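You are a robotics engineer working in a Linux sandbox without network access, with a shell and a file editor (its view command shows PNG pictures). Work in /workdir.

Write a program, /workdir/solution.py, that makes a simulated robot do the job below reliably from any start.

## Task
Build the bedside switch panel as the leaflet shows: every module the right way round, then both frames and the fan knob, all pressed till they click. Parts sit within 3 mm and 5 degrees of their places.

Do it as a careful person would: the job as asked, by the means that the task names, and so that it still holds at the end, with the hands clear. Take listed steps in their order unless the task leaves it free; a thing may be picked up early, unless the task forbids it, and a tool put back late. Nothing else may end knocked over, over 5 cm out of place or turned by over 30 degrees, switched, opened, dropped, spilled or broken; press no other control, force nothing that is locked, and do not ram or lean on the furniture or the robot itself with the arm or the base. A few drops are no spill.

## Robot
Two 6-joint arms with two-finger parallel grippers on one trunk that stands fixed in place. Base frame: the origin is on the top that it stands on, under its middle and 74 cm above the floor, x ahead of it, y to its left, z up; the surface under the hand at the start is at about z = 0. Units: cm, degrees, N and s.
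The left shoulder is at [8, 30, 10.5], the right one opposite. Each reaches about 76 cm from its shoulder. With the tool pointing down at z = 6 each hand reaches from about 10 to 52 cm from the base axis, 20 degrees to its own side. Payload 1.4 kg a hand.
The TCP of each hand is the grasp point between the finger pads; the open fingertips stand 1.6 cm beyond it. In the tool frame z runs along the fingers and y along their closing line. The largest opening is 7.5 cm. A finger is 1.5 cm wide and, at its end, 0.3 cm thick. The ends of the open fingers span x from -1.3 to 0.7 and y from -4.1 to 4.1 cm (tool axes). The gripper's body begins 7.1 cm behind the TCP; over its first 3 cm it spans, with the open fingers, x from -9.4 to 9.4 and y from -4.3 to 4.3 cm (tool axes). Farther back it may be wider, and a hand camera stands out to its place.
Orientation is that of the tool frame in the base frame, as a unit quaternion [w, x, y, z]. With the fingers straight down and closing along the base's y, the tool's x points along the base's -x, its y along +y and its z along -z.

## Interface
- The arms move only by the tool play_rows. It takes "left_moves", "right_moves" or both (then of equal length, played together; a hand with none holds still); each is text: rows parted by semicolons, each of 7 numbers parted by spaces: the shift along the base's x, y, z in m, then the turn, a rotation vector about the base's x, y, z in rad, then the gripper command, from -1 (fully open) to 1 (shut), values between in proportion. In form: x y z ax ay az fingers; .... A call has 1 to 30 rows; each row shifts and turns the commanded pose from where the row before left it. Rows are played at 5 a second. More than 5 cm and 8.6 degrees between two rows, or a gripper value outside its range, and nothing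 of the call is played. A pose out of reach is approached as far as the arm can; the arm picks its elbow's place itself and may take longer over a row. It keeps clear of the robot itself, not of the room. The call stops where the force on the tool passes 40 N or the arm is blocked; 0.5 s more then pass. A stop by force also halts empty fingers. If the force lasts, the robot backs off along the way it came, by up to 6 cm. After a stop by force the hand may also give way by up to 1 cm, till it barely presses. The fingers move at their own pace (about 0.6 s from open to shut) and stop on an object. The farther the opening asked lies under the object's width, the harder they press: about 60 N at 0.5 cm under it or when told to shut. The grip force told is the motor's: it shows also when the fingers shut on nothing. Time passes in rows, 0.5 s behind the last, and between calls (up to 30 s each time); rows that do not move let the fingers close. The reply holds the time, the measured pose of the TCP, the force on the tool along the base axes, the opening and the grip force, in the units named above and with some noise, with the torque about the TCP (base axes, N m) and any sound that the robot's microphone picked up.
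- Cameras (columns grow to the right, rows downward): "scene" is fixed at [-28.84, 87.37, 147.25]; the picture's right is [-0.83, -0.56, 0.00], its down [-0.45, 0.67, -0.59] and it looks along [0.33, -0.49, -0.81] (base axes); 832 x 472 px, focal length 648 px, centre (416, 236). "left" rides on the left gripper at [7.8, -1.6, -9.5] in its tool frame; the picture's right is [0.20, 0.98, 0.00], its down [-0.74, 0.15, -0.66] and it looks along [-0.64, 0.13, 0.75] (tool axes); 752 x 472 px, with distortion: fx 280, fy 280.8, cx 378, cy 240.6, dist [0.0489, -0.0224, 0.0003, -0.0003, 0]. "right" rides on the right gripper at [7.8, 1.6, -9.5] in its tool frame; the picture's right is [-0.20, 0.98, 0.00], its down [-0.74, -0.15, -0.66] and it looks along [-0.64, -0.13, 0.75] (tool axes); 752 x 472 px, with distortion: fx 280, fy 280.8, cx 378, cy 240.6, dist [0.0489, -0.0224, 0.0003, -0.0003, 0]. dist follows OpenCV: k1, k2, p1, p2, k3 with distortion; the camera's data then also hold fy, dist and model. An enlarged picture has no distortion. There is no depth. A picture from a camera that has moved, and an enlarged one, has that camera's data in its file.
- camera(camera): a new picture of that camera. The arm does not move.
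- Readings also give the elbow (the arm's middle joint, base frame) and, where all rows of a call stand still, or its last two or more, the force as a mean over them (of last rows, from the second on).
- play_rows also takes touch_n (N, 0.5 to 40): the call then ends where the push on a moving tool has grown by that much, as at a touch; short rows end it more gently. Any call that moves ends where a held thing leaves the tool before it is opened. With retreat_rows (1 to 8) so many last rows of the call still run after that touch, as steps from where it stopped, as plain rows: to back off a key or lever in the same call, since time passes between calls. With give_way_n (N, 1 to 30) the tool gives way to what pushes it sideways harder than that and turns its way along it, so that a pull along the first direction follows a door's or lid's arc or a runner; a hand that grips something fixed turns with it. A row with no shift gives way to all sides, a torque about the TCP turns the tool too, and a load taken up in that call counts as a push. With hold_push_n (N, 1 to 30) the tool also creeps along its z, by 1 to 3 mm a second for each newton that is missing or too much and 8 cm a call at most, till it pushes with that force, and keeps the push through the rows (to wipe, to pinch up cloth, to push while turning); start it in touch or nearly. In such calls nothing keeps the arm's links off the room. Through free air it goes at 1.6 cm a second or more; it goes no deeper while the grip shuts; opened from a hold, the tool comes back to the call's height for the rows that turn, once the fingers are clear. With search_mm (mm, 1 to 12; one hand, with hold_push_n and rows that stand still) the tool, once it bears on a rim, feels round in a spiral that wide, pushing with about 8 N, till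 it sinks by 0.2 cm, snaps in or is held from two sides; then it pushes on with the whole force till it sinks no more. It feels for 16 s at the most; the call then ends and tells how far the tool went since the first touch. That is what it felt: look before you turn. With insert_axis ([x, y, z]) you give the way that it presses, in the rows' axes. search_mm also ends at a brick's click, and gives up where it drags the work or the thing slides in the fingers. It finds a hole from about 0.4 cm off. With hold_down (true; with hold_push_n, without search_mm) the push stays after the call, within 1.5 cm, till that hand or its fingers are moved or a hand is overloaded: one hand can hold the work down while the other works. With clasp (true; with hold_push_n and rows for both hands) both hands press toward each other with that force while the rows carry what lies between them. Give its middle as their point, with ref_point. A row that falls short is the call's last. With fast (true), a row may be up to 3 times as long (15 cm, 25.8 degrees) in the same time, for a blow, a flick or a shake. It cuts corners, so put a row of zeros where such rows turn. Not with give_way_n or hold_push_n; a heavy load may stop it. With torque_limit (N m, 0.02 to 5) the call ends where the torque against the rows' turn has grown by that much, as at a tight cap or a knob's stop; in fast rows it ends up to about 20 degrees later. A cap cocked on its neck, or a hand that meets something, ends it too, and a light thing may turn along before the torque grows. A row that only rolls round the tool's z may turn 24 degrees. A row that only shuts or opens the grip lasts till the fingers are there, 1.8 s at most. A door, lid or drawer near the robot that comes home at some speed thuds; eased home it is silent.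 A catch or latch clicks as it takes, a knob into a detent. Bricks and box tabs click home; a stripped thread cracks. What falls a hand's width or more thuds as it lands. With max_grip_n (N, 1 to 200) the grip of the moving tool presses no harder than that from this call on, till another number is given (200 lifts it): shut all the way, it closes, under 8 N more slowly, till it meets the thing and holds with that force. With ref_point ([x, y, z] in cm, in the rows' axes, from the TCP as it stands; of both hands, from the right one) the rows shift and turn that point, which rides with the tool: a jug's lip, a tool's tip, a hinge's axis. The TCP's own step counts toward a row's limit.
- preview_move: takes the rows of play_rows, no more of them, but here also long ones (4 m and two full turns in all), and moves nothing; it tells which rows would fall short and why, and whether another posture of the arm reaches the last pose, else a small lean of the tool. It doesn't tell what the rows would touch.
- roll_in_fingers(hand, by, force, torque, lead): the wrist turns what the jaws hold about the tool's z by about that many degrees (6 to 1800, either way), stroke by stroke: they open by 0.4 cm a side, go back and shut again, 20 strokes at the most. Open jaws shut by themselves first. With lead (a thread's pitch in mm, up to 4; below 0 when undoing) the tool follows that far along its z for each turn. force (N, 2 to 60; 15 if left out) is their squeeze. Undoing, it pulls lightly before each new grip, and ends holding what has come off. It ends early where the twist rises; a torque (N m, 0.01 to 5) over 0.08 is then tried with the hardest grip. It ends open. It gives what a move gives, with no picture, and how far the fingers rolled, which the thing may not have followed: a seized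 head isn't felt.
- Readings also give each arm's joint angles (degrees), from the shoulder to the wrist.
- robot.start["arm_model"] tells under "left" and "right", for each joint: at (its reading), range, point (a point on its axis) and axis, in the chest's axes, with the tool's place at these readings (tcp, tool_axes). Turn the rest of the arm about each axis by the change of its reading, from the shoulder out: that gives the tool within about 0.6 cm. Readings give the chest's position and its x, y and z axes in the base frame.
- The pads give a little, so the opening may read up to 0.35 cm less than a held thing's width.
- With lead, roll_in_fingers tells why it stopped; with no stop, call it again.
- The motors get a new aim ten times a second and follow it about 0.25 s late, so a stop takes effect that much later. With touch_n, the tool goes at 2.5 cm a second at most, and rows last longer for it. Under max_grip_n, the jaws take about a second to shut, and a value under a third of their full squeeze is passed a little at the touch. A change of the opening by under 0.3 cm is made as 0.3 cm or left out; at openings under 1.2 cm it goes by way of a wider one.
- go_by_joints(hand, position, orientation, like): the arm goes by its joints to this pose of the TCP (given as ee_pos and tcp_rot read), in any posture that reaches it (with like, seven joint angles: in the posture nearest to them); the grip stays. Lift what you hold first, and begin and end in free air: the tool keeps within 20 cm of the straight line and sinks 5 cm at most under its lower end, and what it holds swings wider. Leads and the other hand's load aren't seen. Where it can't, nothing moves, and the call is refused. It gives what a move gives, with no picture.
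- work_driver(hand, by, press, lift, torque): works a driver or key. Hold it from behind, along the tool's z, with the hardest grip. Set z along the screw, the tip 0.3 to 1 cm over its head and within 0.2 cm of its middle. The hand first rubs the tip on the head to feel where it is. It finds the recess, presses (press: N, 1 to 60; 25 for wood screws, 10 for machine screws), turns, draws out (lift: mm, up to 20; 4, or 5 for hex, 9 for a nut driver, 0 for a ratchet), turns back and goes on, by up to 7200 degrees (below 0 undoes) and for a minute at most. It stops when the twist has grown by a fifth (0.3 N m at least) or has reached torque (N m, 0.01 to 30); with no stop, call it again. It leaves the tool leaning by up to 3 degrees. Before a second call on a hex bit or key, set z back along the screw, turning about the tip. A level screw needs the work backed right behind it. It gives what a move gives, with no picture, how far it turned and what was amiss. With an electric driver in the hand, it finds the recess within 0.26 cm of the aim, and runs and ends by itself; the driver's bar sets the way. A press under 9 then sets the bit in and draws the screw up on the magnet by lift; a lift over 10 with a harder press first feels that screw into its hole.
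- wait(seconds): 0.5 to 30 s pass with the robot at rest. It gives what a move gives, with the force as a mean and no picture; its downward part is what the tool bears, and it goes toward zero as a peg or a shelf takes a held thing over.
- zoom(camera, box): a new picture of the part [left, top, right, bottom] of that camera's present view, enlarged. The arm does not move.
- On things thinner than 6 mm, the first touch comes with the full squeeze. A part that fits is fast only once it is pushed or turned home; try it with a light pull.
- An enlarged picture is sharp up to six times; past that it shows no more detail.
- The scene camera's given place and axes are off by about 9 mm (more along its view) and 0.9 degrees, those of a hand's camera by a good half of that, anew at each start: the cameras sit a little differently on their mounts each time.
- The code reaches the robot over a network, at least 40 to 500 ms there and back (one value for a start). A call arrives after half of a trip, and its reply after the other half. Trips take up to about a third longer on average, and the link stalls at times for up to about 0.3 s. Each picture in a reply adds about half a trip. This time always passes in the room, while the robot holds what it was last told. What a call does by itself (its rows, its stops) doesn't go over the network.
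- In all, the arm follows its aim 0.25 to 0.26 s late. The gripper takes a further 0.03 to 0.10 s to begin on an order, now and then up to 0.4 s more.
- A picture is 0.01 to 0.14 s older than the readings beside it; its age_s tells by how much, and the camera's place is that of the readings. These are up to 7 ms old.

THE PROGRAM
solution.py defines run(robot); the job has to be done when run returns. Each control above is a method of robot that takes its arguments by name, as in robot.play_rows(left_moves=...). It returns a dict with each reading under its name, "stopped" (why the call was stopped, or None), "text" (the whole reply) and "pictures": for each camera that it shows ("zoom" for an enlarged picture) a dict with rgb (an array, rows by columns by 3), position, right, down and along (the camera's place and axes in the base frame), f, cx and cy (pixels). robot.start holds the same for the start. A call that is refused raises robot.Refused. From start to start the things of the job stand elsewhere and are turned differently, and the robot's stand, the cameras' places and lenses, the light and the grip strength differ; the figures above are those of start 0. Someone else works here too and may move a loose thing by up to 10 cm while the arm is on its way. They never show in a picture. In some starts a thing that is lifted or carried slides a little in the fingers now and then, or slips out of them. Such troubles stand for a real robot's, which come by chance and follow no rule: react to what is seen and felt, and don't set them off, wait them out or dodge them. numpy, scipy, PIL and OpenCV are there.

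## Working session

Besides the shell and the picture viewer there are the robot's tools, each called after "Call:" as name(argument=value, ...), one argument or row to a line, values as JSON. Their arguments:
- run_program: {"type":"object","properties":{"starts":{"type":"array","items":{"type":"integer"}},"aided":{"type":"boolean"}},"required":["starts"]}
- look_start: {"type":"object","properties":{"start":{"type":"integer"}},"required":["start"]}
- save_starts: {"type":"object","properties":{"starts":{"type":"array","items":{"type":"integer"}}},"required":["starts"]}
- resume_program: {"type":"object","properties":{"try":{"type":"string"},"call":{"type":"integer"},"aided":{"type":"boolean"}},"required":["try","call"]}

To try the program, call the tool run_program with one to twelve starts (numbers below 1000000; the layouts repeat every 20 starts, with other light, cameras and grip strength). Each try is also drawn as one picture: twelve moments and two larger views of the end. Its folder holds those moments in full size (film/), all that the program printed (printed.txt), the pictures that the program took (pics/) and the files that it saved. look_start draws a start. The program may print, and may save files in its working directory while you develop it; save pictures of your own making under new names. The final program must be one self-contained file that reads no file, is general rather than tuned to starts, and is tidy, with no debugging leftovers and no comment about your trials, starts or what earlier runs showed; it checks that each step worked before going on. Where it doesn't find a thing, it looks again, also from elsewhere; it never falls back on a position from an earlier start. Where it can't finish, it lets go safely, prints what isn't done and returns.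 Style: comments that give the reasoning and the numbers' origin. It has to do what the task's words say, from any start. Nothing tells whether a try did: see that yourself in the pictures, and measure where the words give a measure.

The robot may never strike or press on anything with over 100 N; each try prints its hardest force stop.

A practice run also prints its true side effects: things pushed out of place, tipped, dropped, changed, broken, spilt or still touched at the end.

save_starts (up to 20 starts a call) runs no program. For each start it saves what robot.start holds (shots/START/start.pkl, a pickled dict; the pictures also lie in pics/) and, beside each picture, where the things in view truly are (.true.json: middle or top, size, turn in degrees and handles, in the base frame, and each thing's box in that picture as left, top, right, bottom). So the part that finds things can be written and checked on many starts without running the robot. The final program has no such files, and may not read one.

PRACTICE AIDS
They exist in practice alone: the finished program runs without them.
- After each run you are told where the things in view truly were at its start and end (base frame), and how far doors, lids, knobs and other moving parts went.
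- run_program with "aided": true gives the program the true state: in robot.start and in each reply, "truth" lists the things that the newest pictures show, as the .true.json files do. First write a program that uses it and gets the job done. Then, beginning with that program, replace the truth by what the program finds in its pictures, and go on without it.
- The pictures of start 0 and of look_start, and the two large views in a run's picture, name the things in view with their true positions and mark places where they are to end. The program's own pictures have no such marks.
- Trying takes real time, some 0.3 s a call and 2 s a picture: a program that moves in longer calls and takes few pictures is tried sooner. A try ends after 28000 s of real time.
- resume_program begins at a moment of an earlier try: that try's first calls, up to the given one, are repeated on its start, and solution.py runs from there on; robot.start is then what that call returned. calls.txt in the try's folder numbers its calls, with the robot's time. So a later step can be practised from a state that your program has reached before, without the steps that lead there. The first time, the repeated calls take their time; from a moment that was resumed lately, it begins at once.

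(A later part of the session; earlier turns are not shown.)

Call:
run_program(
  starts=[0,1,3,7,9,10,13,14,15,16,17,18],
  aided=true,
)

```text
start 0: the program ran to its end; ended at 57 s after 50 calls; force stops 0; side effects: none; picture: runs/010_start0/film.png
truly, at the start (base frame, cm): switch panel middle [32.8, 4.7, 2.1], turned -94.0 degrees; lamp switch middle [30.0, -31.3, 1.8], turned -161.0 degrees; lamp switch middle [33.1, 36.7, 1.8], turned -60.0 degrees; fan regulator middle [33.9, -22.6, 3.0], turned -90.0 degrees; privacy switch middle [25.0, 26.1, 1.8], turned -163.0 degrees; lamp switch middle [27.2, 21.6, 2.5], turned -90.0 degrees; charger module middle [25.8, 40.1, 1.7], turned 98.0 degrees; service switch middle [28.2, -22.4, 1.8], turned -73.0 degrees; blank module middle [34.1, 22.2, 1.8], turned -26.0 degrees; lamp switch middle [37.0, -12.1, 1.8], turned -159.0 degrees; socket module middle [34.5, 29.6, 2.5], turned -148.0 degrees; cover frame middle [44.7, 28.6, 2.1], turned -90.0 degrees; cover frame middle [43.4, -20.6, 2.1], turned -90.0 degrees; fan knob middle [27.8, -13.9, 1.7], turned 12.0 degrees; parts board middle [36.2, 28.6, 0.8], turned -90.0 degrees; parts board middle [34.9, -20.6, 0.8], turned -90.0 degrees
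truly, at the end (base frame, cm): switch panel middle [32.8, 4.7, 2.1], turned -94.0 degrees; lamp switch middle [30.0, -31.3, 1.8], turned -161.0 degrees; lamp switch middle [33.1, 36.7, 1.8], turned -60.0 degrees; fan regulator middle [33.9, -22.6, 3.0], turned -90.0 degrees; privacy switch middle [25.0, 26.1, 1.8], turned -163.0 degrees; lamp switch middle [27.2, 21.6, 2.5], turned -90.0 degrees; charger module middle [25.8, 40.1, 1.7], turned 98.0 degrees; service switch middle [28.2, -22.4, 1.8], turned -73.0 degrees; blank module middle [34.1, 22.2, 1.8], turned -26.0 degrees; lamp switch middle [37.0, -12.1, 1.8], turned -159.0 degrees; socket module middle [34.5, 29.6, 2.5], turned -148.0 degrees; cover frame middle [44.7, 28.6, 2.1], turned -90.0 degrees; cover frame middle [43.4, -20.6, 2.1], turned -90.0 degrees; fan knob middle [27.8, -13.9, 1.7], turned 12.0 degrees; parts board middle [36.2, 28.6, 0.8], turned -90.0 degrees; parts board middle [34.9, -20.6, 0.8], turned -90.0 degrees

start 1: the program ran to its end; ended at 54 s after 50 calls; force stops 0; side effects: none; picture: runs/010_start1/film.png
truly, at the start (base frame, cm): switch panel middle [28.6, -0.6, 2.1], turned -90.0 degrees; lamp switch middle [26.6, -29.0, 1.8], turned -118.0 degrees; lamp switch middle [33.9, 30.2, 2.5], turned -91.0 degrees; fan regulator middle [34.2, -25.8, 3.0], turned -91.0 degrees; privacy switch middle [25.0, 19.0, 1.8], turned 91.0 degrees; lamp switch middle [20.9, 14.0, 1.7], turned 166.0 degrees; charger module middle [24.1, 33.7, 1.8], turned -126.0 degrees; service switch middle [26.2, -23.7, 2.5], turned -91.0 degrees; blank module middle [31.7, 16.0, 1.8], turned 17.0 degrees; lamp switch middle [36.9, -18.7, 1.8], turned 49.0 degrees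; socket module middle [33.8, 22.9, 2.5], turned -91.0 degrees; cover frame middle [43.3, 23.0, 2.1], turned -91.0 degrees; cover frame middle [43.7, -23.9, 2.1], turned -91.0 degrees; fan knob middle [21.2, -17.3, 1.3], turned -74.0 degrees; parts board middle [35.2, -23.8, 0.8], turned -91.0 degrees; parts board middle [34.8, 23.2, 0.8], turned -91.0 degrees
truly, at the end (base frame, cm): switch panel middle [28.6, -0.6, 2.1], turned -90.0 degrees; lamp switch middle [26.6, -29.0, 1.8], turned -118.0 degrees; lamp switch middle [33.9, 30.2, 2.5], turned -91.0 degrees; fan regulator middle [34.2, -25.8, 3.0], turned -91.0 degrees; privacy switch middle [25.0, 19.0, 1.8], turned 91.0 degrees; lamp switch middle [20.9, 14.0, 1.7], turned 166.0 degrees; charger module middle [24.1, 33.7, 1.8], turned -126.0 degrees; service switch middle [26.2, -23.7, 2.5], turned -91.0 degrees; blank module middle [31.7, 16.0, 1.8], turned 17.0 degrees; lamp switch middle [36.9, -18.7, 1.8], turned 49.0 degrees; socket module middle [33.8, 22.9, 2.5], turned -91.0 degrees; cover frame middle [43.3, 23.0, 2.1], turned -91.0 degrees; cover frame middle [43.7, -23.9, 2.1], turned -91.0 degrees; fan knob middle [21.2, -17.3, 1.3], turned -74.0 degrees; parts board middle [35.2, -23.8, 0.8], turned -91.0 degrees; parts board middle [34.8, 23.2, 0.8], turned -91.0 degrees

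start 3: the program ran to its end; ended at 54 s after 50 calls; force stops 0; side effects: none; picture: runs/010_start3/film.png
truly, at the start (base frame, cm): switch panel middle [26.0, -6.8, 2.1], turned 179.0 degrees; lamp switch middle [23.5, -38.0, 1.8], turned 107.0 degrees; lamp switch middle [34.9, 25.2, 2.5], turned -90.0 degrees; fan regulator middle [33.9, -32.5, 3.0], turned -90.0 degrees; privacy switch middle [24.6, 20.6, 1.8], turned -41.0 degrees; lamp switch middle [21.9, 11.7, 1.6], turned -171.0 degrees; charger module middle [25.1, 26.5, 1.8], turned -72.0 degrees; service switch middle [25.9, -32.8, 1.8], turned -19.0 degrees; blank module middle [34.9, 10.7, 2.5], turned -90.0 degrees; lamp switch middle [31.2, -23.4, 1.8], turned -171.0 degrees; socket module middle [32.9, 19.6, 2.5], turned -101.0 degrees; cover frame middle [44.4, 18.2, 2.1], turned -90.0 degrees; cover frame middle [43.4, -30.5, 2.1], turned -90.0 degrees; fan knob middle [21.2, -20.1, 1.4], turned -153.0 degrees; parts board middle [34.9, -30.5, 0.8], turned -90.0 degrees; parts board middle [35.9, 18.2, 0.8], turned -90.0 degrees
truly, at the end (base frame, cm): switch panel middle [26.0, -6.8, 2.1], turned 179.0 degrees; lamp switch middle [23.5, -38.0, 1.8], turned 107.0 degrees; lamp switch middle [34.9, 25.2, 2.5], turned -90.0 degrees; fan regulator middle [33.9, -32.5, 3.0], turned -90.0 degrees; privacy switch middle [24.6, 20.6, 1.8], turned -41.0 degrees; lamp switch middle [21.9, 11.7, 1.6], turned -171.0 degrees; charger module middle [25.1, 26.5, 1.8], turned -72.0 degrees; service switch middle [25.9, -32.8, 1.8], turned -19.0 degrees; blank module middle [34.9, 10.7, 2.5], turned -90.0 degrees; lamp switch middle [31.2, -23.4, 1.8], turned -171.0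 degrees; socket module middle [32.9, 19.6, 2.5], turned -101.0 degrees; cover frame middle [44.4, 18.2, 2.1], turned -90.0 degrees; cover frame middle [43.4, -30.5, 2.1], turned -90.0 degrees; fan knob middle [21.2, -20.1, 1.4], turned -153.0 degrees; parts board middle [34.9, -30.5, 0.8], turned -90.0 degrees; parts board middle [35.9, 18.2, 0.8], turned -90.0 degrees

start 7: the program ran to its end; ended at 48 s after 50 calls; force stops 0; side effects: none; picture: runs/010_start7/film.png
truly, at the start (base frame, cm): switch panel middle [31.6, -5.5, 2.1], turned -93.0 degrees; lamp switch middle [26.7, -40.7, 2.5], turned -86.0 degrees; lamp switch middle [34.6, 27.5, 1.8], turned 51.0 degrees; fan regulator middle [33.3, -40.7, 3.0], turned -102.0 degrees; privacy switch middle [28.8, 18.6, 1.8], turned -8.0 degrees; lamp switch middle [25.0, 12.7, 1.8], turned 127.0 degrees; charger module middle [24.5, 28.6, 1.8], turned 51.0 degrees; service switch middle [23.6, -33.4, 1.8], turned -141.0 degrees; blank module middle [33.9, 11.0, 2.5], turned -90.0 degrees; lamp switch middle [38.2, -29.1, 1.8], turned -4.0 degrees; socket module middle [33.9, 18.2, 2.5], turned -90.0 degrees; cover frame middle [43.4, 18.5, 2.1], turned -90.0 degrees; cover frame middle [43.7, -32.6, 2.1], turned -86.0 degrees; fan knob middle [22.9, -22.2, 1.5], turned 42.0 degrees; parts board middle [35.2, -33.1, 0.8], turned -86.0 degrees; parts board middle [34.9, 18.5, 0.8], turned -90.0 degrees
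truly, at the end (base frame, cm): switch panel middle [31.6, -5.5, 2.1], turned -93.0 degrees; lamp switch middle [26.7, -40.7, 2.5], turned -86.0 degrees; lamp switch middle [34.6, 27.5, 1.8], turned 51.0 degrees; fan regulator middle [33.3, -40.7, 3.0], turned -102.0 degrees; privacy switch middle [28.8, 18.6, 1.8], turned -8.0 degrees; lamp switch middle [25.0, 12.7, 1.8], turned 127.0 degrees; charger module middle [24.5, 28.6, 1.8], turned 51.0 degrees; service switch middle [23.6, -33.4, 1.8], turned -141.0 degrees; blank module middle [33.9, 11.0, 2.5], turned -90.0 degrees; lamp switch middle [38.2, -29.1, 1.8], turned -4.0 degrees; socket module middle [33.9, 18.2, 2.5], turned -90.0 degrees; cover frame middle [43.4, 18.5, 2.1], turned -90.0 degrees; cover frame middle [43.7, -32.6, 2.1], turned -86.0 degrees; fan knob middle [22.9, -22.2, 1.5], turned 42.0 degrees; parts board middle [35.2, -33.1, 0.8], turned -86.0 degrees; parts board middle [34.9, 18.5, 0.8], turned -90.0 degrees

start 9: the program ran to its end; ended at 53 s after 50 calls; force stops 0; side effects: none; picture: runs/010_start9/film.png
truly, at the start (base frame, cm): switch panel middle [29.4, 8.6, 2.1], turned -90.0 degrees; lamp switch middle [25.5, -24.2, 1.8], turned -150.0 degrees; lamp switch middle [30.8, 39.9, 1.8], turned -112.0 degrees; fan regulator middle [33.0, -24.3, 3.0], turned 161.0 degrees; privacy switch middle [26.4, 33.4, 2.5], turned -88.0 degrees; lamp switch middle [21.1, 27.7, 1.5], turned -168.0 degrees; charger module middle [23.7, 39.0, 1.8], turned -29.0 degrees; service switch middle [26.2, -17.3, 1.8], turned 62.0 degrees; blank module middle [37.7, 25.4, 1.8], turned -70.0 degrees; lamp switch middle [34.3, -8.8, 2.5], turned -95.0 degrees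; socket module middle [34.4, 33.3, 2.5], turned -88.0 degrees; cover frame middle [43.9, 33.8, 2.1], turned -88.0 degrees; cover frame middle [43.2, -16.6, 2.1], turned -95.0 degrees; fan knob middle [26.4, -8.1, 1.7], turned -95.0 degrees; parts board middle [35.4, 33.6, 0.8], turned -88.0 degrees; parts board middle [34.7, -15.9, 0.8], turned -95.0 degrees
truly, at the end (base frame, cm): switch panel middle [29.4, 8.6, 2.1], turned -90.0 degrees; lamp switch middle [25.5, -24.2, 1.8], turned -150.0 degrees; lamp switch middle [30.8, 39.9, 1.8], turned -112.0 degrees; fan regulator middle [33.0, -24.3, 3.0], turned 161.0 degrees; privacy switch middle [26.4, 33.4, 2.5], turned -88.0 degrees; lamp switch middle [21.1, 27.7, 1.5], turned -168.0 degrees; charger module middle [23.7, 39.0, 1.8], turned -29.0 degrees; service switch middle [26.2, -17.3, 1.8], turned 62.0 degrees; blank module middle [37.7, 25.4, 1.8], turned -70.0 degrees; lamp switch middle [34.3, -8.8, 2.5], turned -95.0 degrees; socket module middle [34.4, 33.3, 2.5], turned -88.0 degrees; cover frame middle [43.9, 33.8, 2.1], turned -88.0 degrees; cover frame middle [43.2, -16.6, 2.1], turned -95.0 degrees; fan knob middle [26.4, -8.1, 1.7], turned -95.0 degrees; parts board middle [35.4, 33.6, 0.8], turned -88.0 degrees; parts board middle [34.7, -15.9, 0.8], turned -95.0 degrees

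start 10: the program ran to its end; ended at 63 s after 50 calls; force stops 0; side effects: none; picture: runs/010_start10/film.png
truly, at the start (base frame, cm): switch panel middle [34.0, -9.1, 2.1], turned 91.0 degrees; lamp switch middle [25.9, -43.1, 1.8], turned 84.0 degrees; lamp switch middle [33.9, 20.5, 2.5], turned -90.0 degrees; fan regulator middle [29.0, -30.6, 3.0], turned -91.0 degrees; privacy switch middle [25.9, 13.5, 2.5], turned -90.0 degrees; lamp switch middle [24.0, 6.2, 1.8], turned 20.0 degrees; charger module middle [24.2, 22.7, 1.8], turned 134.0 degrees; service switch middle [29.0, -37.9, 1.8], turned -57.0 degrees; blank module middle [33.9, 6.0, 2.5], turned -90.0 degrees; lamp switch middle [37.6, -26.4, 1.8], turned 86.0 degrees; socket module middle [34.9, 13.6, 2.5], turned -157.0 degrees; cover frame middle [43.4, 13.5, 2.1], turned -90.0 degrees; cover frame middle [44.5, -33.2, 2.1], turned -91.0 degrees; fan knob middle [23.8, -24.9, 1.7], turned -68.0 degrees; parts board middle [36.0, -33.0, 0.8], turned -91.0 degrees; parts board middle [34.9, 13.5, 0.8], turned -90.0 degrees
truly, at the end (base frame, cm): switch panel middle [34.0, -9.1, 2.1], turned 91.0 degrees; lamp switch middle [25.9, -43.1, 1.8], turned 84.0 degrees; lamp switch middle [33.9, 20.5, 2.5], turned -90.0 degrees; fan regulator middle [29.0, -30.6, 3.0], turned -91.0 degrees; privacy switch middle [25.9, 13.5, 2.5], turned -90.0 degrees; lamp switch middle [24.0, 6.2, 1.8], turned 20.0 degrees; charger module middle [24.2, 22.7, 1.8], turned 134.0 degrees; service switch middle [29.0, -37.9, 1.8], turned -57.0 degrees; blank module middle [33.9, 6.0, 2.5], turned -90.0 degrees; lamp switch middle [37.6, -26.4, 1.8], turned 86.0 degrees; socket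 module middle [31.9, 14.0, 2.5], turned -162.0 degrees; cover frame middle [43.4, 13.5, 2.1], turned -90.0 degrees; cover frame middle [44.5, -33.2, 2.1], turned -91.0 degrees; fan knob middle [23.8, -24.9, 1.7], turned -68.0 degrees; parts board middle [36.0, -33.0, 0.8], turned -91.0 degrees; parts board middle [34.9, 13.5, 0.8], turned -90.0 degrees

start 13: the program ran to its end; ended at 67 s after 50 calls; force stops 0; side effects: none; picture: runs/010_start13/film.png
truly, at the start (base frame, cm): switch panel middle [23.1, -5.7, 2.1], turned 173.0 degrees; lamp switch middle [16.3, -37.9, 2.5], turned -89.0 degrees; fan regulator middle [24.4, -39.7, 3.0], turned 27.0 degrees; privacy switch middle [15.4, 17.1, 1.8], turned 106.0 degrees; lamp switch middle [18.1, 9.9, 1.8], turned -74.0 degrees; service switch middle [16.1, -30.9, 2.5], turned -89.0 degrees; blank module middle [24.8, 10.6, 2.5], turned -90.0 degrees; lamp switch middle [27.3, -25.8, 1.8], turned -13.0 degrees; socket module middle [24.8, 17.8, 2.5], turned -90.0 degrees; cover frame middle [34.3, 18.1, 2.1], turned -90.0 degrees; cover frame middle [33.6, -30.5, 2.1], turned -89.0 degrees; fan knob middle [13.1, -23.8, 1.7], turned -149.0 degrees; parts board middle [25.1, -30.7, 0.8], turned -89.0 degrees; parts board middle [25.8, 18.1, 0.8], turned -90.0 degrees; leaflet middle [50.4, -8.1, 13.3], turned -89.0 degrees
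truly, at the end (base frame, cm): switch panel middle [23.1, -5.7, 2.1], turned 173.0 degrees; lamp switch middle [16.3, -37.9, 2.5], turned -89.0 degrees; lamp switch middle [24.8, 25.1, 2.5], turned -90.0 degrees; fan regulator middle [24.4, -39.7, 3.0], turned 27.0 degrees; charger module middle [16.8, 25.1, 2.5], turned -90.0 degrees; service switch middle [16.1, -30.9, 2.5], turned -89.0 degrees; blank module middle [24.8, 10.6, 2.5], turned -90.0 degrees; lamp switch middle [27.3, -25.8, 1.8], turned -13.0 degrees; cover frame middle [34.3, 18.1, 2.1], turned -90.0 degrees; cover frame middle [33.6, -30.5, 2.1], turned -89.0 degrees; fan knob middle [13.1, -23.8, 1.7], turned -149.0 degrees; parts board middle [25.1, -30.7, 0.8], turned -89.0 degrees; parts board middle [25.8, 18.1, 0.8], turned -90.0 degrees; leaflet middle [50.4, -8.1, 13.3], turned -89.0 degrees

start 14: the program ran to its end; ended at 53 s after 50 calls; force stops 0; side effects: none; picture: runs/010_start14/film.png
truly, at the start (base frame, cm): switch panel middle [35.9, 2.6, 2.1], turned -2.0 degrees; lamp switch middle [28.0, -29.2, 1.8], turned 25.0 degrees; lamp switch middle [33.9, 35.5, 2.5], turned -90.0 degrees; fan regulator middle [33.3, -23.0, 3.0], turned -93.0 degrees; privacy switch middle [25.9, 28.5, 2.5], turned -90.0 degrees; charger module middle [23.1, 33.7, 1.8], turned -93.0 degrees; service switch middle [25.4, -20.6, 2.5], turned -93.0 degrees; blank module middle [33.9, 21.0, 2.5], turned -90.0 degrees; lamp switch middle [37.8, -17.3, 1.8], turned -10.0 degrees; socket module middle [34.8, 30.6, 2.5], turned -78.0 degrees; cover frame middle [43.4, 28.5, 2.1], turned -90.0 degrees; cover frame middle [42.9, -21.5, 2.1], turned -93.0 degrees; fan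 knob middle [28.4, -13.6, 1.7], turned -6.0 degrees; parts board middle [34.9, 28.5, 0.8], turned -90.0 degrees; parts board middle [34.4, -21.1, 0.8], turned -93.0 degrees; leaflet middle [59.9, 6.5, 13.3], turned -91.0 degrees
truly, at the end (base frame, cm): switch panel middle [35.9, 2.6, 2.1], turned -2.0 degrees; lamp switch middle [28.0, -29.2, 1.8], turned 25.0 degrees; lamp switch middle [33.9, 35.5, 2.5], turned -90.0 degrees; fan regulator middle [33.3, -23.0, 3.0], turned -93.0 degrees; privacy switch middle [25.9, 28.5, 2.5], turned -90.0 degrees; lamp switch middle [22.6, 20.1, 1.8], turned 156.0 degrees; charger module middle [23.1, 33.7, 1.8], turned -93.0 degrees; service switch middle [25.4, -20.6, 2.5], turned -93.0 degrees; blank module middle [33.9, 21.0, 2.5], turned -90.0 degrees; lamp switch middle [37.8, -17.3, 1.8], turned -10.0 degrees; socket module middle [34.8, 30.6, 2.5], turned -78.0 degrees; cover frame middle [43.4, 28.5, 2.1], turned -90.0 degrees; cover frame middle [42.9, -21.5, 2.1], turned -93.0 degrees; fan knob middle [28.4, -13.6, 1.7], turned -6.0 degrees; parts board middle [34.9, 28.5, 0.8], turned -90.0 degrees; parts board middle [34.4, -21.1, 0.8], turned -93.0 degrees

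start 15: the program ran to its end; ended at 62 s after 50 calls; force stops 0; side effects: none; picture: runs/010_start15/film.png
truly, at the start (base frame, cm): switch panel middle [24.9, -10.0, 2.1], turned -92.0 degrees; lamp switch middle [22.4, -45.7, 1.8], turned -47.0 degrees; lamp switch middle [29.2, 22.2, 1.8], turned -11.0 degrees; fan regulator middle [29.3, -40.2, 3.0], turned -69.0 degrees; privacy switch middle [23.5, 14.4, 1.8], turned 24.0 degrees; lamp switch middle [18.4, 5.9, 1.8], turned 73.0 degrees; charger module middle [20.9, 20.5, 2.5], turned -90.0 degrees; service switch middle [19.8, -35.1, 1.8], turned 115.0 degrees; blank module middle [28.1, 5.3, 1.8], turned -7.0 degrees; lamp switch middle [30.4, -32.7, 1.8], turned -140.0 degrees; socket module middle [28.9, 13.2, 2.5], turned -90.0 degrees; cover frame middle [38.4, 13.5, 2.1], turned -90.0 degrees; cover frame middle [39.1, -35.7, 2.1], turned -89.0 degrees; fan knob middle [18.7, -25.6, 1.7], turned 43.0 degrees; parts board middle [30.6, -35.8, 0.8], turned -89.0 degrees; parts board middle [29.9, 13.5, 0.8], turned -90.0 degrees
truly, at the end (base frame, cm): switch panel middle [24.9, -10.0, 2.1], turned -92.0 degrees; lamp switch middle [22.4, -45.7, 1.8], turned -47.0 degrees; lamp switch middle [29.2, 22.2, 1.8], turned -11.0 degrees; fan regulator middle [29.3, -40.2, 3.0], turned -69.0 degrees; lamp switch middle [18.4, 5.9, 1.8], turned 73.0 degrees; service switch middle [19.8, -35.1, 1.8], turned 115.0 degrees; blank module middle [28.1, 5.3, 1.8], turned -7.0 degrees; lamp switch middle [30.4, -32.7, 1.8], turned -140.0 degrees; socket module middle [28.9, 13.2, 2.5], turned -90.0 degrees; cover frame middle [38.4, 13.5, 2.1], turned -90.0 degrees; cover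 frame middle [39.1, -35.7, 2.1], turned -89.0 degrees; fan knob middle [18.7, -25.6, 1.7], turned 43.0 degrees; parts board middle [30.6, -35.8, 0.8], turned -89.0 degrees; parts board middle [29.9, 13.5, 0.8], turned -90.0 degrees; leaflet middle [57.9, -12.7, 13.3], turned -90.0 degrees

start 16: the program ran to its end; ended at 57 s after 50 calls; force stops 0; side effects: none; picture: runs/010_start16/film.png
truly, at the start (base frame, cm): switch panel middle [33.9, 4.9, 2.1], turned -94.0 degrees; lamp switch middle [25.6, -28.9, 2.5], turned -98.0 degrees; lamp switch middle [33.9, 35.5, 2.5], turned -90.0 degrees; fan regulator middle [34.0, -26.1, 3.0], turned -112.0 degrees; privacy switch middle [25.9, 28.5, 2.5], turned -90.0 degrees; lamp switch middle [25.9, 21.5, 2.5], turned -90.0 degrees; charger module middle [28.3, 35.9, 1.8], turned 173.0 degrees; service switch middle [27.8, -24.5, 1.8], turned 66.0 degrees; blank module middle [33.9, 21.0, 2.5], turned -90.0 degrees; lamp switch middle [35.4, -16.1, 2.5], turned -98.0 degrees; socket module middle [33.9, 28.2, 2.5], turned -90.0 degrees; cover frame middle [43.4, 28.5, 2.1], turned -90.0 degrees; cover frame middle [43.9, -24.3, 2.1], turned -98.0 degrees; fan knob middle [21.6, -9.1, 0.9], turned 64.0 degrees; parts board middle [34.9, 28.5, 0.8], turned -90.0 degrees; parts board middle [35.5, -23.2, 0.8], turned -98.0 degrees
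truly, at the end (base frame, cm): switch panel middle [33.9, 4.9, 2.1], turned -94.0 degrees; lamp switch middle [25.6, -28.9, 2.5], turned -98.0 degrees; lamp switch middle [33.9, 35.5, 2.5], turned -90.0 degrees; fan regulator middle [34.0, -26.1, 3.0], turned -112.0 degrees; privacy switch middle [25.9, 28.5, 2.5], turned -90.0 degrees; lamp switch middle [25.9, 21.5, 2.5], turned -90.0 degrees; charger module middle [28.3, 35.9, 1.8], turned 173.0 degrees; service switch middle [27.8, -24.5, 1.8], turned 66.0 degrees; blank module middle [33.9, 21.0, 2.5], turned -90.0 degrees; lamp switch middle [35.4, -16.1, 2.5], turned -98.0 degrees; socket module middle [33.9, 28.2, 2.5], turned -90.0 degrees; cover frame middle [43.4, 28.5, 2.1], turned -90.0 degrees; cover frame middle [43.9, -24.3, 2.1], turned -98.0 degrees; fan knob middle [21.6, -9.1, 0.9], turned 64.0 degrees; parts board middle [34.9, 28.5, 0.8], turned -90.0 degrees; parts board middle [35.5, -23.2, 0.8], turned -98.0 degrees

start 17: the program ran to its end; ended at 73 s after 50 calls; force stops 0; side effects: none; picture: runs/010_start17/film.png
truly, at the start (base frame, cm): switch panel middle [27.9, -1.4, 2.1], turned -91.0 degrees; lamp switch middle [25.8, -31.7, 2.5], turned -92.0 degrees; lamp switch middle [33.8, 32.3, 2.5], turned -83.0 degrees; fan regulator middle [33.5, -25.4, 3.0], turned -5.0 degrees; privacy switch middle [24.3, 26.2, 1.8], turned -61.0 degrees; charger module middle [27.5, 34.2, 1.8], turned 41.0 degrees; service switch middle [24.4, -24.4, 1.8], turned 50.0 degrees; blank module middle [40.4, 14.0, 1.5], turned -78.0 degrees; lamp switch middle [32.9, -18.2, 1.8], turned -150.0 degrees; socket module middle [32.3, 26.0, 2.5], turned 121.0 degrees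; cover frame middle [44.0, 26.4, 2.1], turned -83.0 degrees; cover frame middle [43.5, -25.4, 2.1], turned -92.0 degrees; fan knob middle [26.3, -17.7, 1.7], turned -92.0 degrees; parts board middle [35.5, 25.5, 0.8], turned -83.0 degrees; parts board middle [35.0, -25.0, 0.8], turned -92.0 degrees; leaflet middle [62.8, -2.6, 13.3], turned -90.0 degrees
truly, at the end (base frame, cm): switch panel middle [27.9, -1.4, 2.1], turned -91.0 degrees; lamp switch middle [25.8, -31.7, 2.5], turned -92.0 degrees; lamp switch middle [33.8, 32.3, 2.5], turned -83.0 degrees; fan regulator middle [33.5, -25.4, 3.0], turned -5.0 degrees; privacy switch middle [24.3, 26.2, 1.8], turned -61.0 degrees; charger module middle [27.5, 34.2, 1.8], turned 41.0 degrees; service switch middle [24.4, -24.4, 1.8], turned 50.0 degrees; blank module middle [40.4, 14.0, 1.5], turned -78.0 degrees; lamp switch middle [32.9, -18.2, 1.8], turned -150.0 degrees; socket module middle [32.3, 26.0, 2.5], turned 121.0 degrees; cover frame middle [44.0, 26.4, 2.1], turned -83.0 degrees; cover frame middle [43.5, -25.4, 2.1], turned -92.0 degrees; fan knob middle [26.3, -17.7, 1.7], turned -92.0 degrees; parts board middle [35.5, 25.5, 0.8], turned -83.0 degrees; parts board middle [35.0, -25.0, 0.8], turned -92.0 degrees

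start 18: the program ran to its end; ended at 67 s after 50 calls; force stops 0; side effects: none; picture: runs/010_start18/film.png
truly, at the start (base frame, cm): switch panel middle [33.3, 3.2, 2.1], turned -89.0 degrees; lamp switch middle [23.2, -28.1, 1.8], turned 166.0 degrees; lamp switch middle [33.5, 38.7, 1.8], turned -125.0 degrees; fan regulator middle [34.2, -23.4, 3.0], turned -93.0 degrees; privacy switch middle [26.4, 28.0, 1.8], turned 3.0 degrees; charger module middle [25.0, 38.6, 1.8], turned 155.0 degrees; service switch middle [26.3, -20.9, 2.5], turned -93.0 degrees; blank module middle [37.1, 22.9, 1.8], turned -163.0 degrees; lamp switch middle [36.4, -16.4, 1.8], turned 41.0 degrees; socket module middle [31.9, 30.0, 2.5], turned 122.0 degrees; cover frame middle [43.8, 30.6, 2.1], turned -85.0 degrees; cover frame middle [43.8, -22.0, 2.1], turned -93.0 degrees; fan knob middle [29.2, -12.9, 1.7], turned -125.0 degrees; parts board middle [35.4, 29.9, 0.8], turned -85.0 degrees; parts board middle [35.3, -21.5, 0.8], turned -93.0 degrees; leaflet middle [62.1, 3.8, 13.3], turned -89.0 degrees
truly, at the end (base frame, cm): switch panel middle [33.3, 3.2, 2.1], turned -89.0 degrees; lamp switch middle [23.2, -28.1, 1.8], turned 166.0 degrees; lamp switch middle [33.5, 38.7, 1.8], turned -125.0 degrees; fan regulator middle [34.2, -23.4, 3.0], turned -93.0 degrees; privacy switch middle [26.4, 28.0, 1.8], turned 3.0 degrees; lamp switch middle [27.0, 22.1, 2.5], turned -85.0 degrees; charger module middle [25.0, 38.6, 1.8], turned 155.0 degrees; service switch middle [26.3, -20.9, 2.5], turned -93.0 degrees; blank module middle [37.1, 22.9, 1.8], turned -163.0 degrees; lamp switch middle [36.4, -16.4, 1.8], turned 41.0 degrees; socket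 module middle [31.9, 30.0, 2.5], turned 122.0 degrees; cover frame middle [43.8, 30.6, 2.1], turned -85.0 degrees; cover frame middle [43.8, -22.0, 2.1], turned -93.0 degrees; fan knob middle [29.2, -12.9, 1.7], turned -125.0 degrees; parts board middle [35.4, 29.9, 0.8], turned -85.0 degrees; parts board middle [35.3, -21.5, 0.8], turned -93.0 degrees
```

```bash
cd /workdir; ls runs | tail -12 | tr '\n' ' '
```

```text
010_start0 010_start1 010_start10 010_start13 010_start14 010_start15 010_start16 010_start17 010_start18 010_start3 010_start7 010_start9 
```

```bash
cd /workdir; ls; ls src tmp runs; cat src/kin.py src/exp_base.py
```

```text
pics
runs
shots
solution.py
src
start0
tile.py
tmp
runs:
002_start1
003_start4
004_start4
005_start4
006_start4
007_start16
008_start16
009_start11
009_start3
009_start4
010_start0
010_start1
010_start10
010_start13
010_start14
010_start15
010_start16
010_start17
010_start18
010_start3
010_start7
010_start9

src:
e1.py
exp_base.py
kin.py
vis0.py

tmp:
a.png
b.png
f1.py
f11.png
f2.py
f3.png
f3.py
f4.png
g.py
k0.py
k1.py
k2.py
lib.py
o.txt
res.pkl
res2.pkl
scenes0.png
scenes12.png
scenes18.png
scenes6.png
import numpy as np
from scipy.spatial.transform import Rotation

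SIDE = {"left": 1.0, "right": -1.0}
UP = np.array([0.0, 0.0, 1.0])

def rot(axis, degrees):
    axis = np.asarray(axis, float)
    return Rotation.from_rotvec(axis / np.linalg.norm(axis) * np.radians(degrees)).as_matrix()

def rot_x(d): return rot((1, 0, 0), d)
def rot_y(d): return rot((0, 1, 0), d)
def rot_z(d): return rot((0, 0, 1), d)

def pose(R=None, p=None):
    T = np.eye(4)
    if R is not None: T[:3, :3] = R
    if p is not None: T[:3, 3] = p
    return T

def inv(T):
    return pose(T[:3, :3].T, -T[:3, :3].T @ T[:3, 3])

def wrap(a): return (a + 180.0) % 360.0 - 180.0

TOOL0 = np.array([[0, 0, 1], [0, 1, 0], [-1, 0, 0.0]])
UPPER, FORE, WRIST = 26.4, np.array([24.5, 0, 6.0]), 7.4
HAND = np.array([4.4, 0, 16.63])
LOW = np.array([-148, -88, -88, -88, -88, -118.0])
HIGH = np.array([148, 118, 85, 88, 88, 118.0])

def joints_of(hand, read):
    s = SIDE[hand]
    return np.array([-s * read[0], read[1], read[3] - 90, read[4], s * (read[5] - 90), -s * read[6]])

def read_of(hand, q):
    s = SIDE[hand]
    return [-s*q[0], q[1], 0.0, q[2]+90, q[3], s*q[4]+90, -s*q[5]]

def forward(hand, q):
    R = rot_z(q[0]); p = np.array([6, 30 * SIDE[hand], 10.5]) + R @ [2, 0, 0]
    R = R @ rot_y(q[1]); p = p + R @ [0, 0, UPPER]
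    R = R @ rot_y(q[2]); p = p + R @ FORE
    R = R @ rot_y(q[3]); p = p + R @ [WRIST, 0, 0]
    R = R @ rot_z(q[4]) @ rot_x(q[5]) @ TOOL0
    return pose(R, p + R @ HAND)

def inverse(hand, T):
    R = T[:3, :3]
    w = T[:3, 3] - R @ HAND - [6, 30 * SIDE[hand], 10.5]
    q1 = np.degrees(np.arctan2(w[1], w[0]))
    M = rot_z(-q1) @ R @ TOOL0.T
    pitch = np.arctan2(-M[2, 0], M[0, 0])
    q5 = np.degrees(np.arcsin(np.clip(M[1, 0], -1, 1)))
    q6 = np.degrees(np.arctan2(-M[1, 2], M[1, 1]))
    r = np.hypot(w[0], w[1]) - 2 - WRIST * np.cos(pitch)
    z = w[2] + WRIST * np.sin(pitch)
    d, fore = np.hypot(r, z), np.linalg.norm(FORE)
    c = (UPPER**2 + fore**2 - d**2) / (2 * UPPER * fore)
    if abs(c) >= 1: return None
    q2 = np.degrees(np.arctan2(r, z) - np.arccos(np.clip((UPPER**2 + d**2 - fore**2) / (2 * UPPER * d), -1, 1)))
    q3 = 180 - np.degrees(np.arccos(c)) - np.degrees(np.arctan2(FORE[0], FORE[2]))
    return np.array([q1, q2, q3, wrap(np.degrees(pitch) - q2 - q3), q5, q6])

def margin(hand, T):
    q = inverse(hand, T)
    if q is None: return -99.0
    return min((q - LOW).min(), (HIGH - q).min(), q[2] + 76.2 - 15)

DOWN = np.diag([-1.0, 1.0, -1.0])
def tool(p, yaw=0.0, tilt=0.0):
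    """tilt>0: hand leans to the camera side (camera low)"""
    return pose(rot_z(yaw) @ DOWN @ rot_y(-tilt), p)
import pickle, time
np.set_printoptions(precision=2, suppress=True, linewidth=200)
def read_pose(r, hand):
    q = r[hand + "_tcp_rot"]
    return pose(Rotation.from_quat([*q[1:], q[0]]).as_matrix(), r[hand + "_ee_pos"])
def rotvec(R): return Rotation.from_matrix(R).as_rotvec()
def row(A, B, grip): return [*((B[:3, 3] - A[:3, 3]) / 100), *rotvec(B[:3, :3] @ A[:3, :3].T), grip]
def rows_between(A, B, grip, step=3.0, turn=6.0, hold=0):
    d = B[:3, 3] - A[:3, 3]; w = rotvec(B[:3, :3] @ A[:3, :3].T)
    n = int(max(1, np.ceil(np.linalg.norm(d) / step), np.ceil(np.degrees(np.linalg.norm(w)) / turn)))
    return [[*(d / n / 100), *(w / n), grip]] * n + [[0] * 6 + [grip]] * hold
def rows_joint(h, A, B, grip, step=4.0, turn=8.0):
    a, b = inverse(h, A), inverse(h, B)
    for n in range(1, 100):
        P = [A] + [forward(h, a + (b - a) * k / n) for k in range(1, n)] + [B]
        R = [row(P[i], P[i + 1], grip) for i in range(n)]
        if max(np.linalg.norm(r[:3]) for r in R) < step / 100 and max(np.linalg.norm(r[3:6]) for r in R) < np.radians(turn): return R
def text(rows): return "; ".join(" ".join("%.5f" % v for v in r) for r in rows)
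def err(A, B): return np.r_[B[:3, 3] - A[:3, 3], np.degrees(rotvec(B[:3, :3] @ A[:3, :3].T))]
STD = ('ee_pos','tcp_rot','wrist_force','moment','grip_width','grip_force','joint angles','elbow','joints allow','chest','time:')
class Rig:
    def __init__(s, robot):
        s.robot = robot; s.r = robot.start; s.cmd = {h: read_pose(s.r, h) for h in SIDE}; s.grip = {h: -1 for h in SIDE}; s.log = []
    def say(s, h, T):
        print(h, 't', s.r['time'], 'm%.0f' % margin(h, T), err(T, read_pose(s.r, h)), s.r[h + '_wrist_force'], s.r[h+'_grip_width'], s.r['stopped'], [l for l in s.r['text'].split('\n') if not any(k in l for k in STD)])
    def go(s, h, T, grip=None, step=3.0, hold=0, quiet=False, joint=False, **k):
        if margin(h, T) < 1: print('SKIP', margin(h, T)); return None
        if grip is not None: s.grip[h] = grip
        rows = rows_joint(h, s.cmd[h], T, s.grip[h]) if joint else rows_between(s.cmd[h], T, s.grip[h], step, hold=hold)
        for i in range(0, len(rows), 30):
            s.r = s.robot.play_rows(**{h + '_moves': text(rows[i:i+30])}, **k)
        s.cmd[h] = T
        if not quiet: s.say(h, T)
        if s.r['stopped'] or np.linalg.norm(err(T, read_pose(s.r, h))[:3]) > 1.5: s.cmd[h] = read_pose(s.r, h)
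        return s.r
    def shot(s, cam, box=None, tag=''):
        r = s.robot.camera(camera=cam) if box is None else s.robot.zoom(camera=cam, box=box)
        p = r['pictures'][cam if box is None else 'zoom']
        s.log.append(dict(tag=tag, cam=cam, pic=p, read={k: v for k, v in s.r.items() if k != 'pictures'}, truth=r.get('truth')))
        s.truth = r.get('truth')
        return p
    def save(s): pickle.dump(s.log, open('log.pkl', 'wb'))
```

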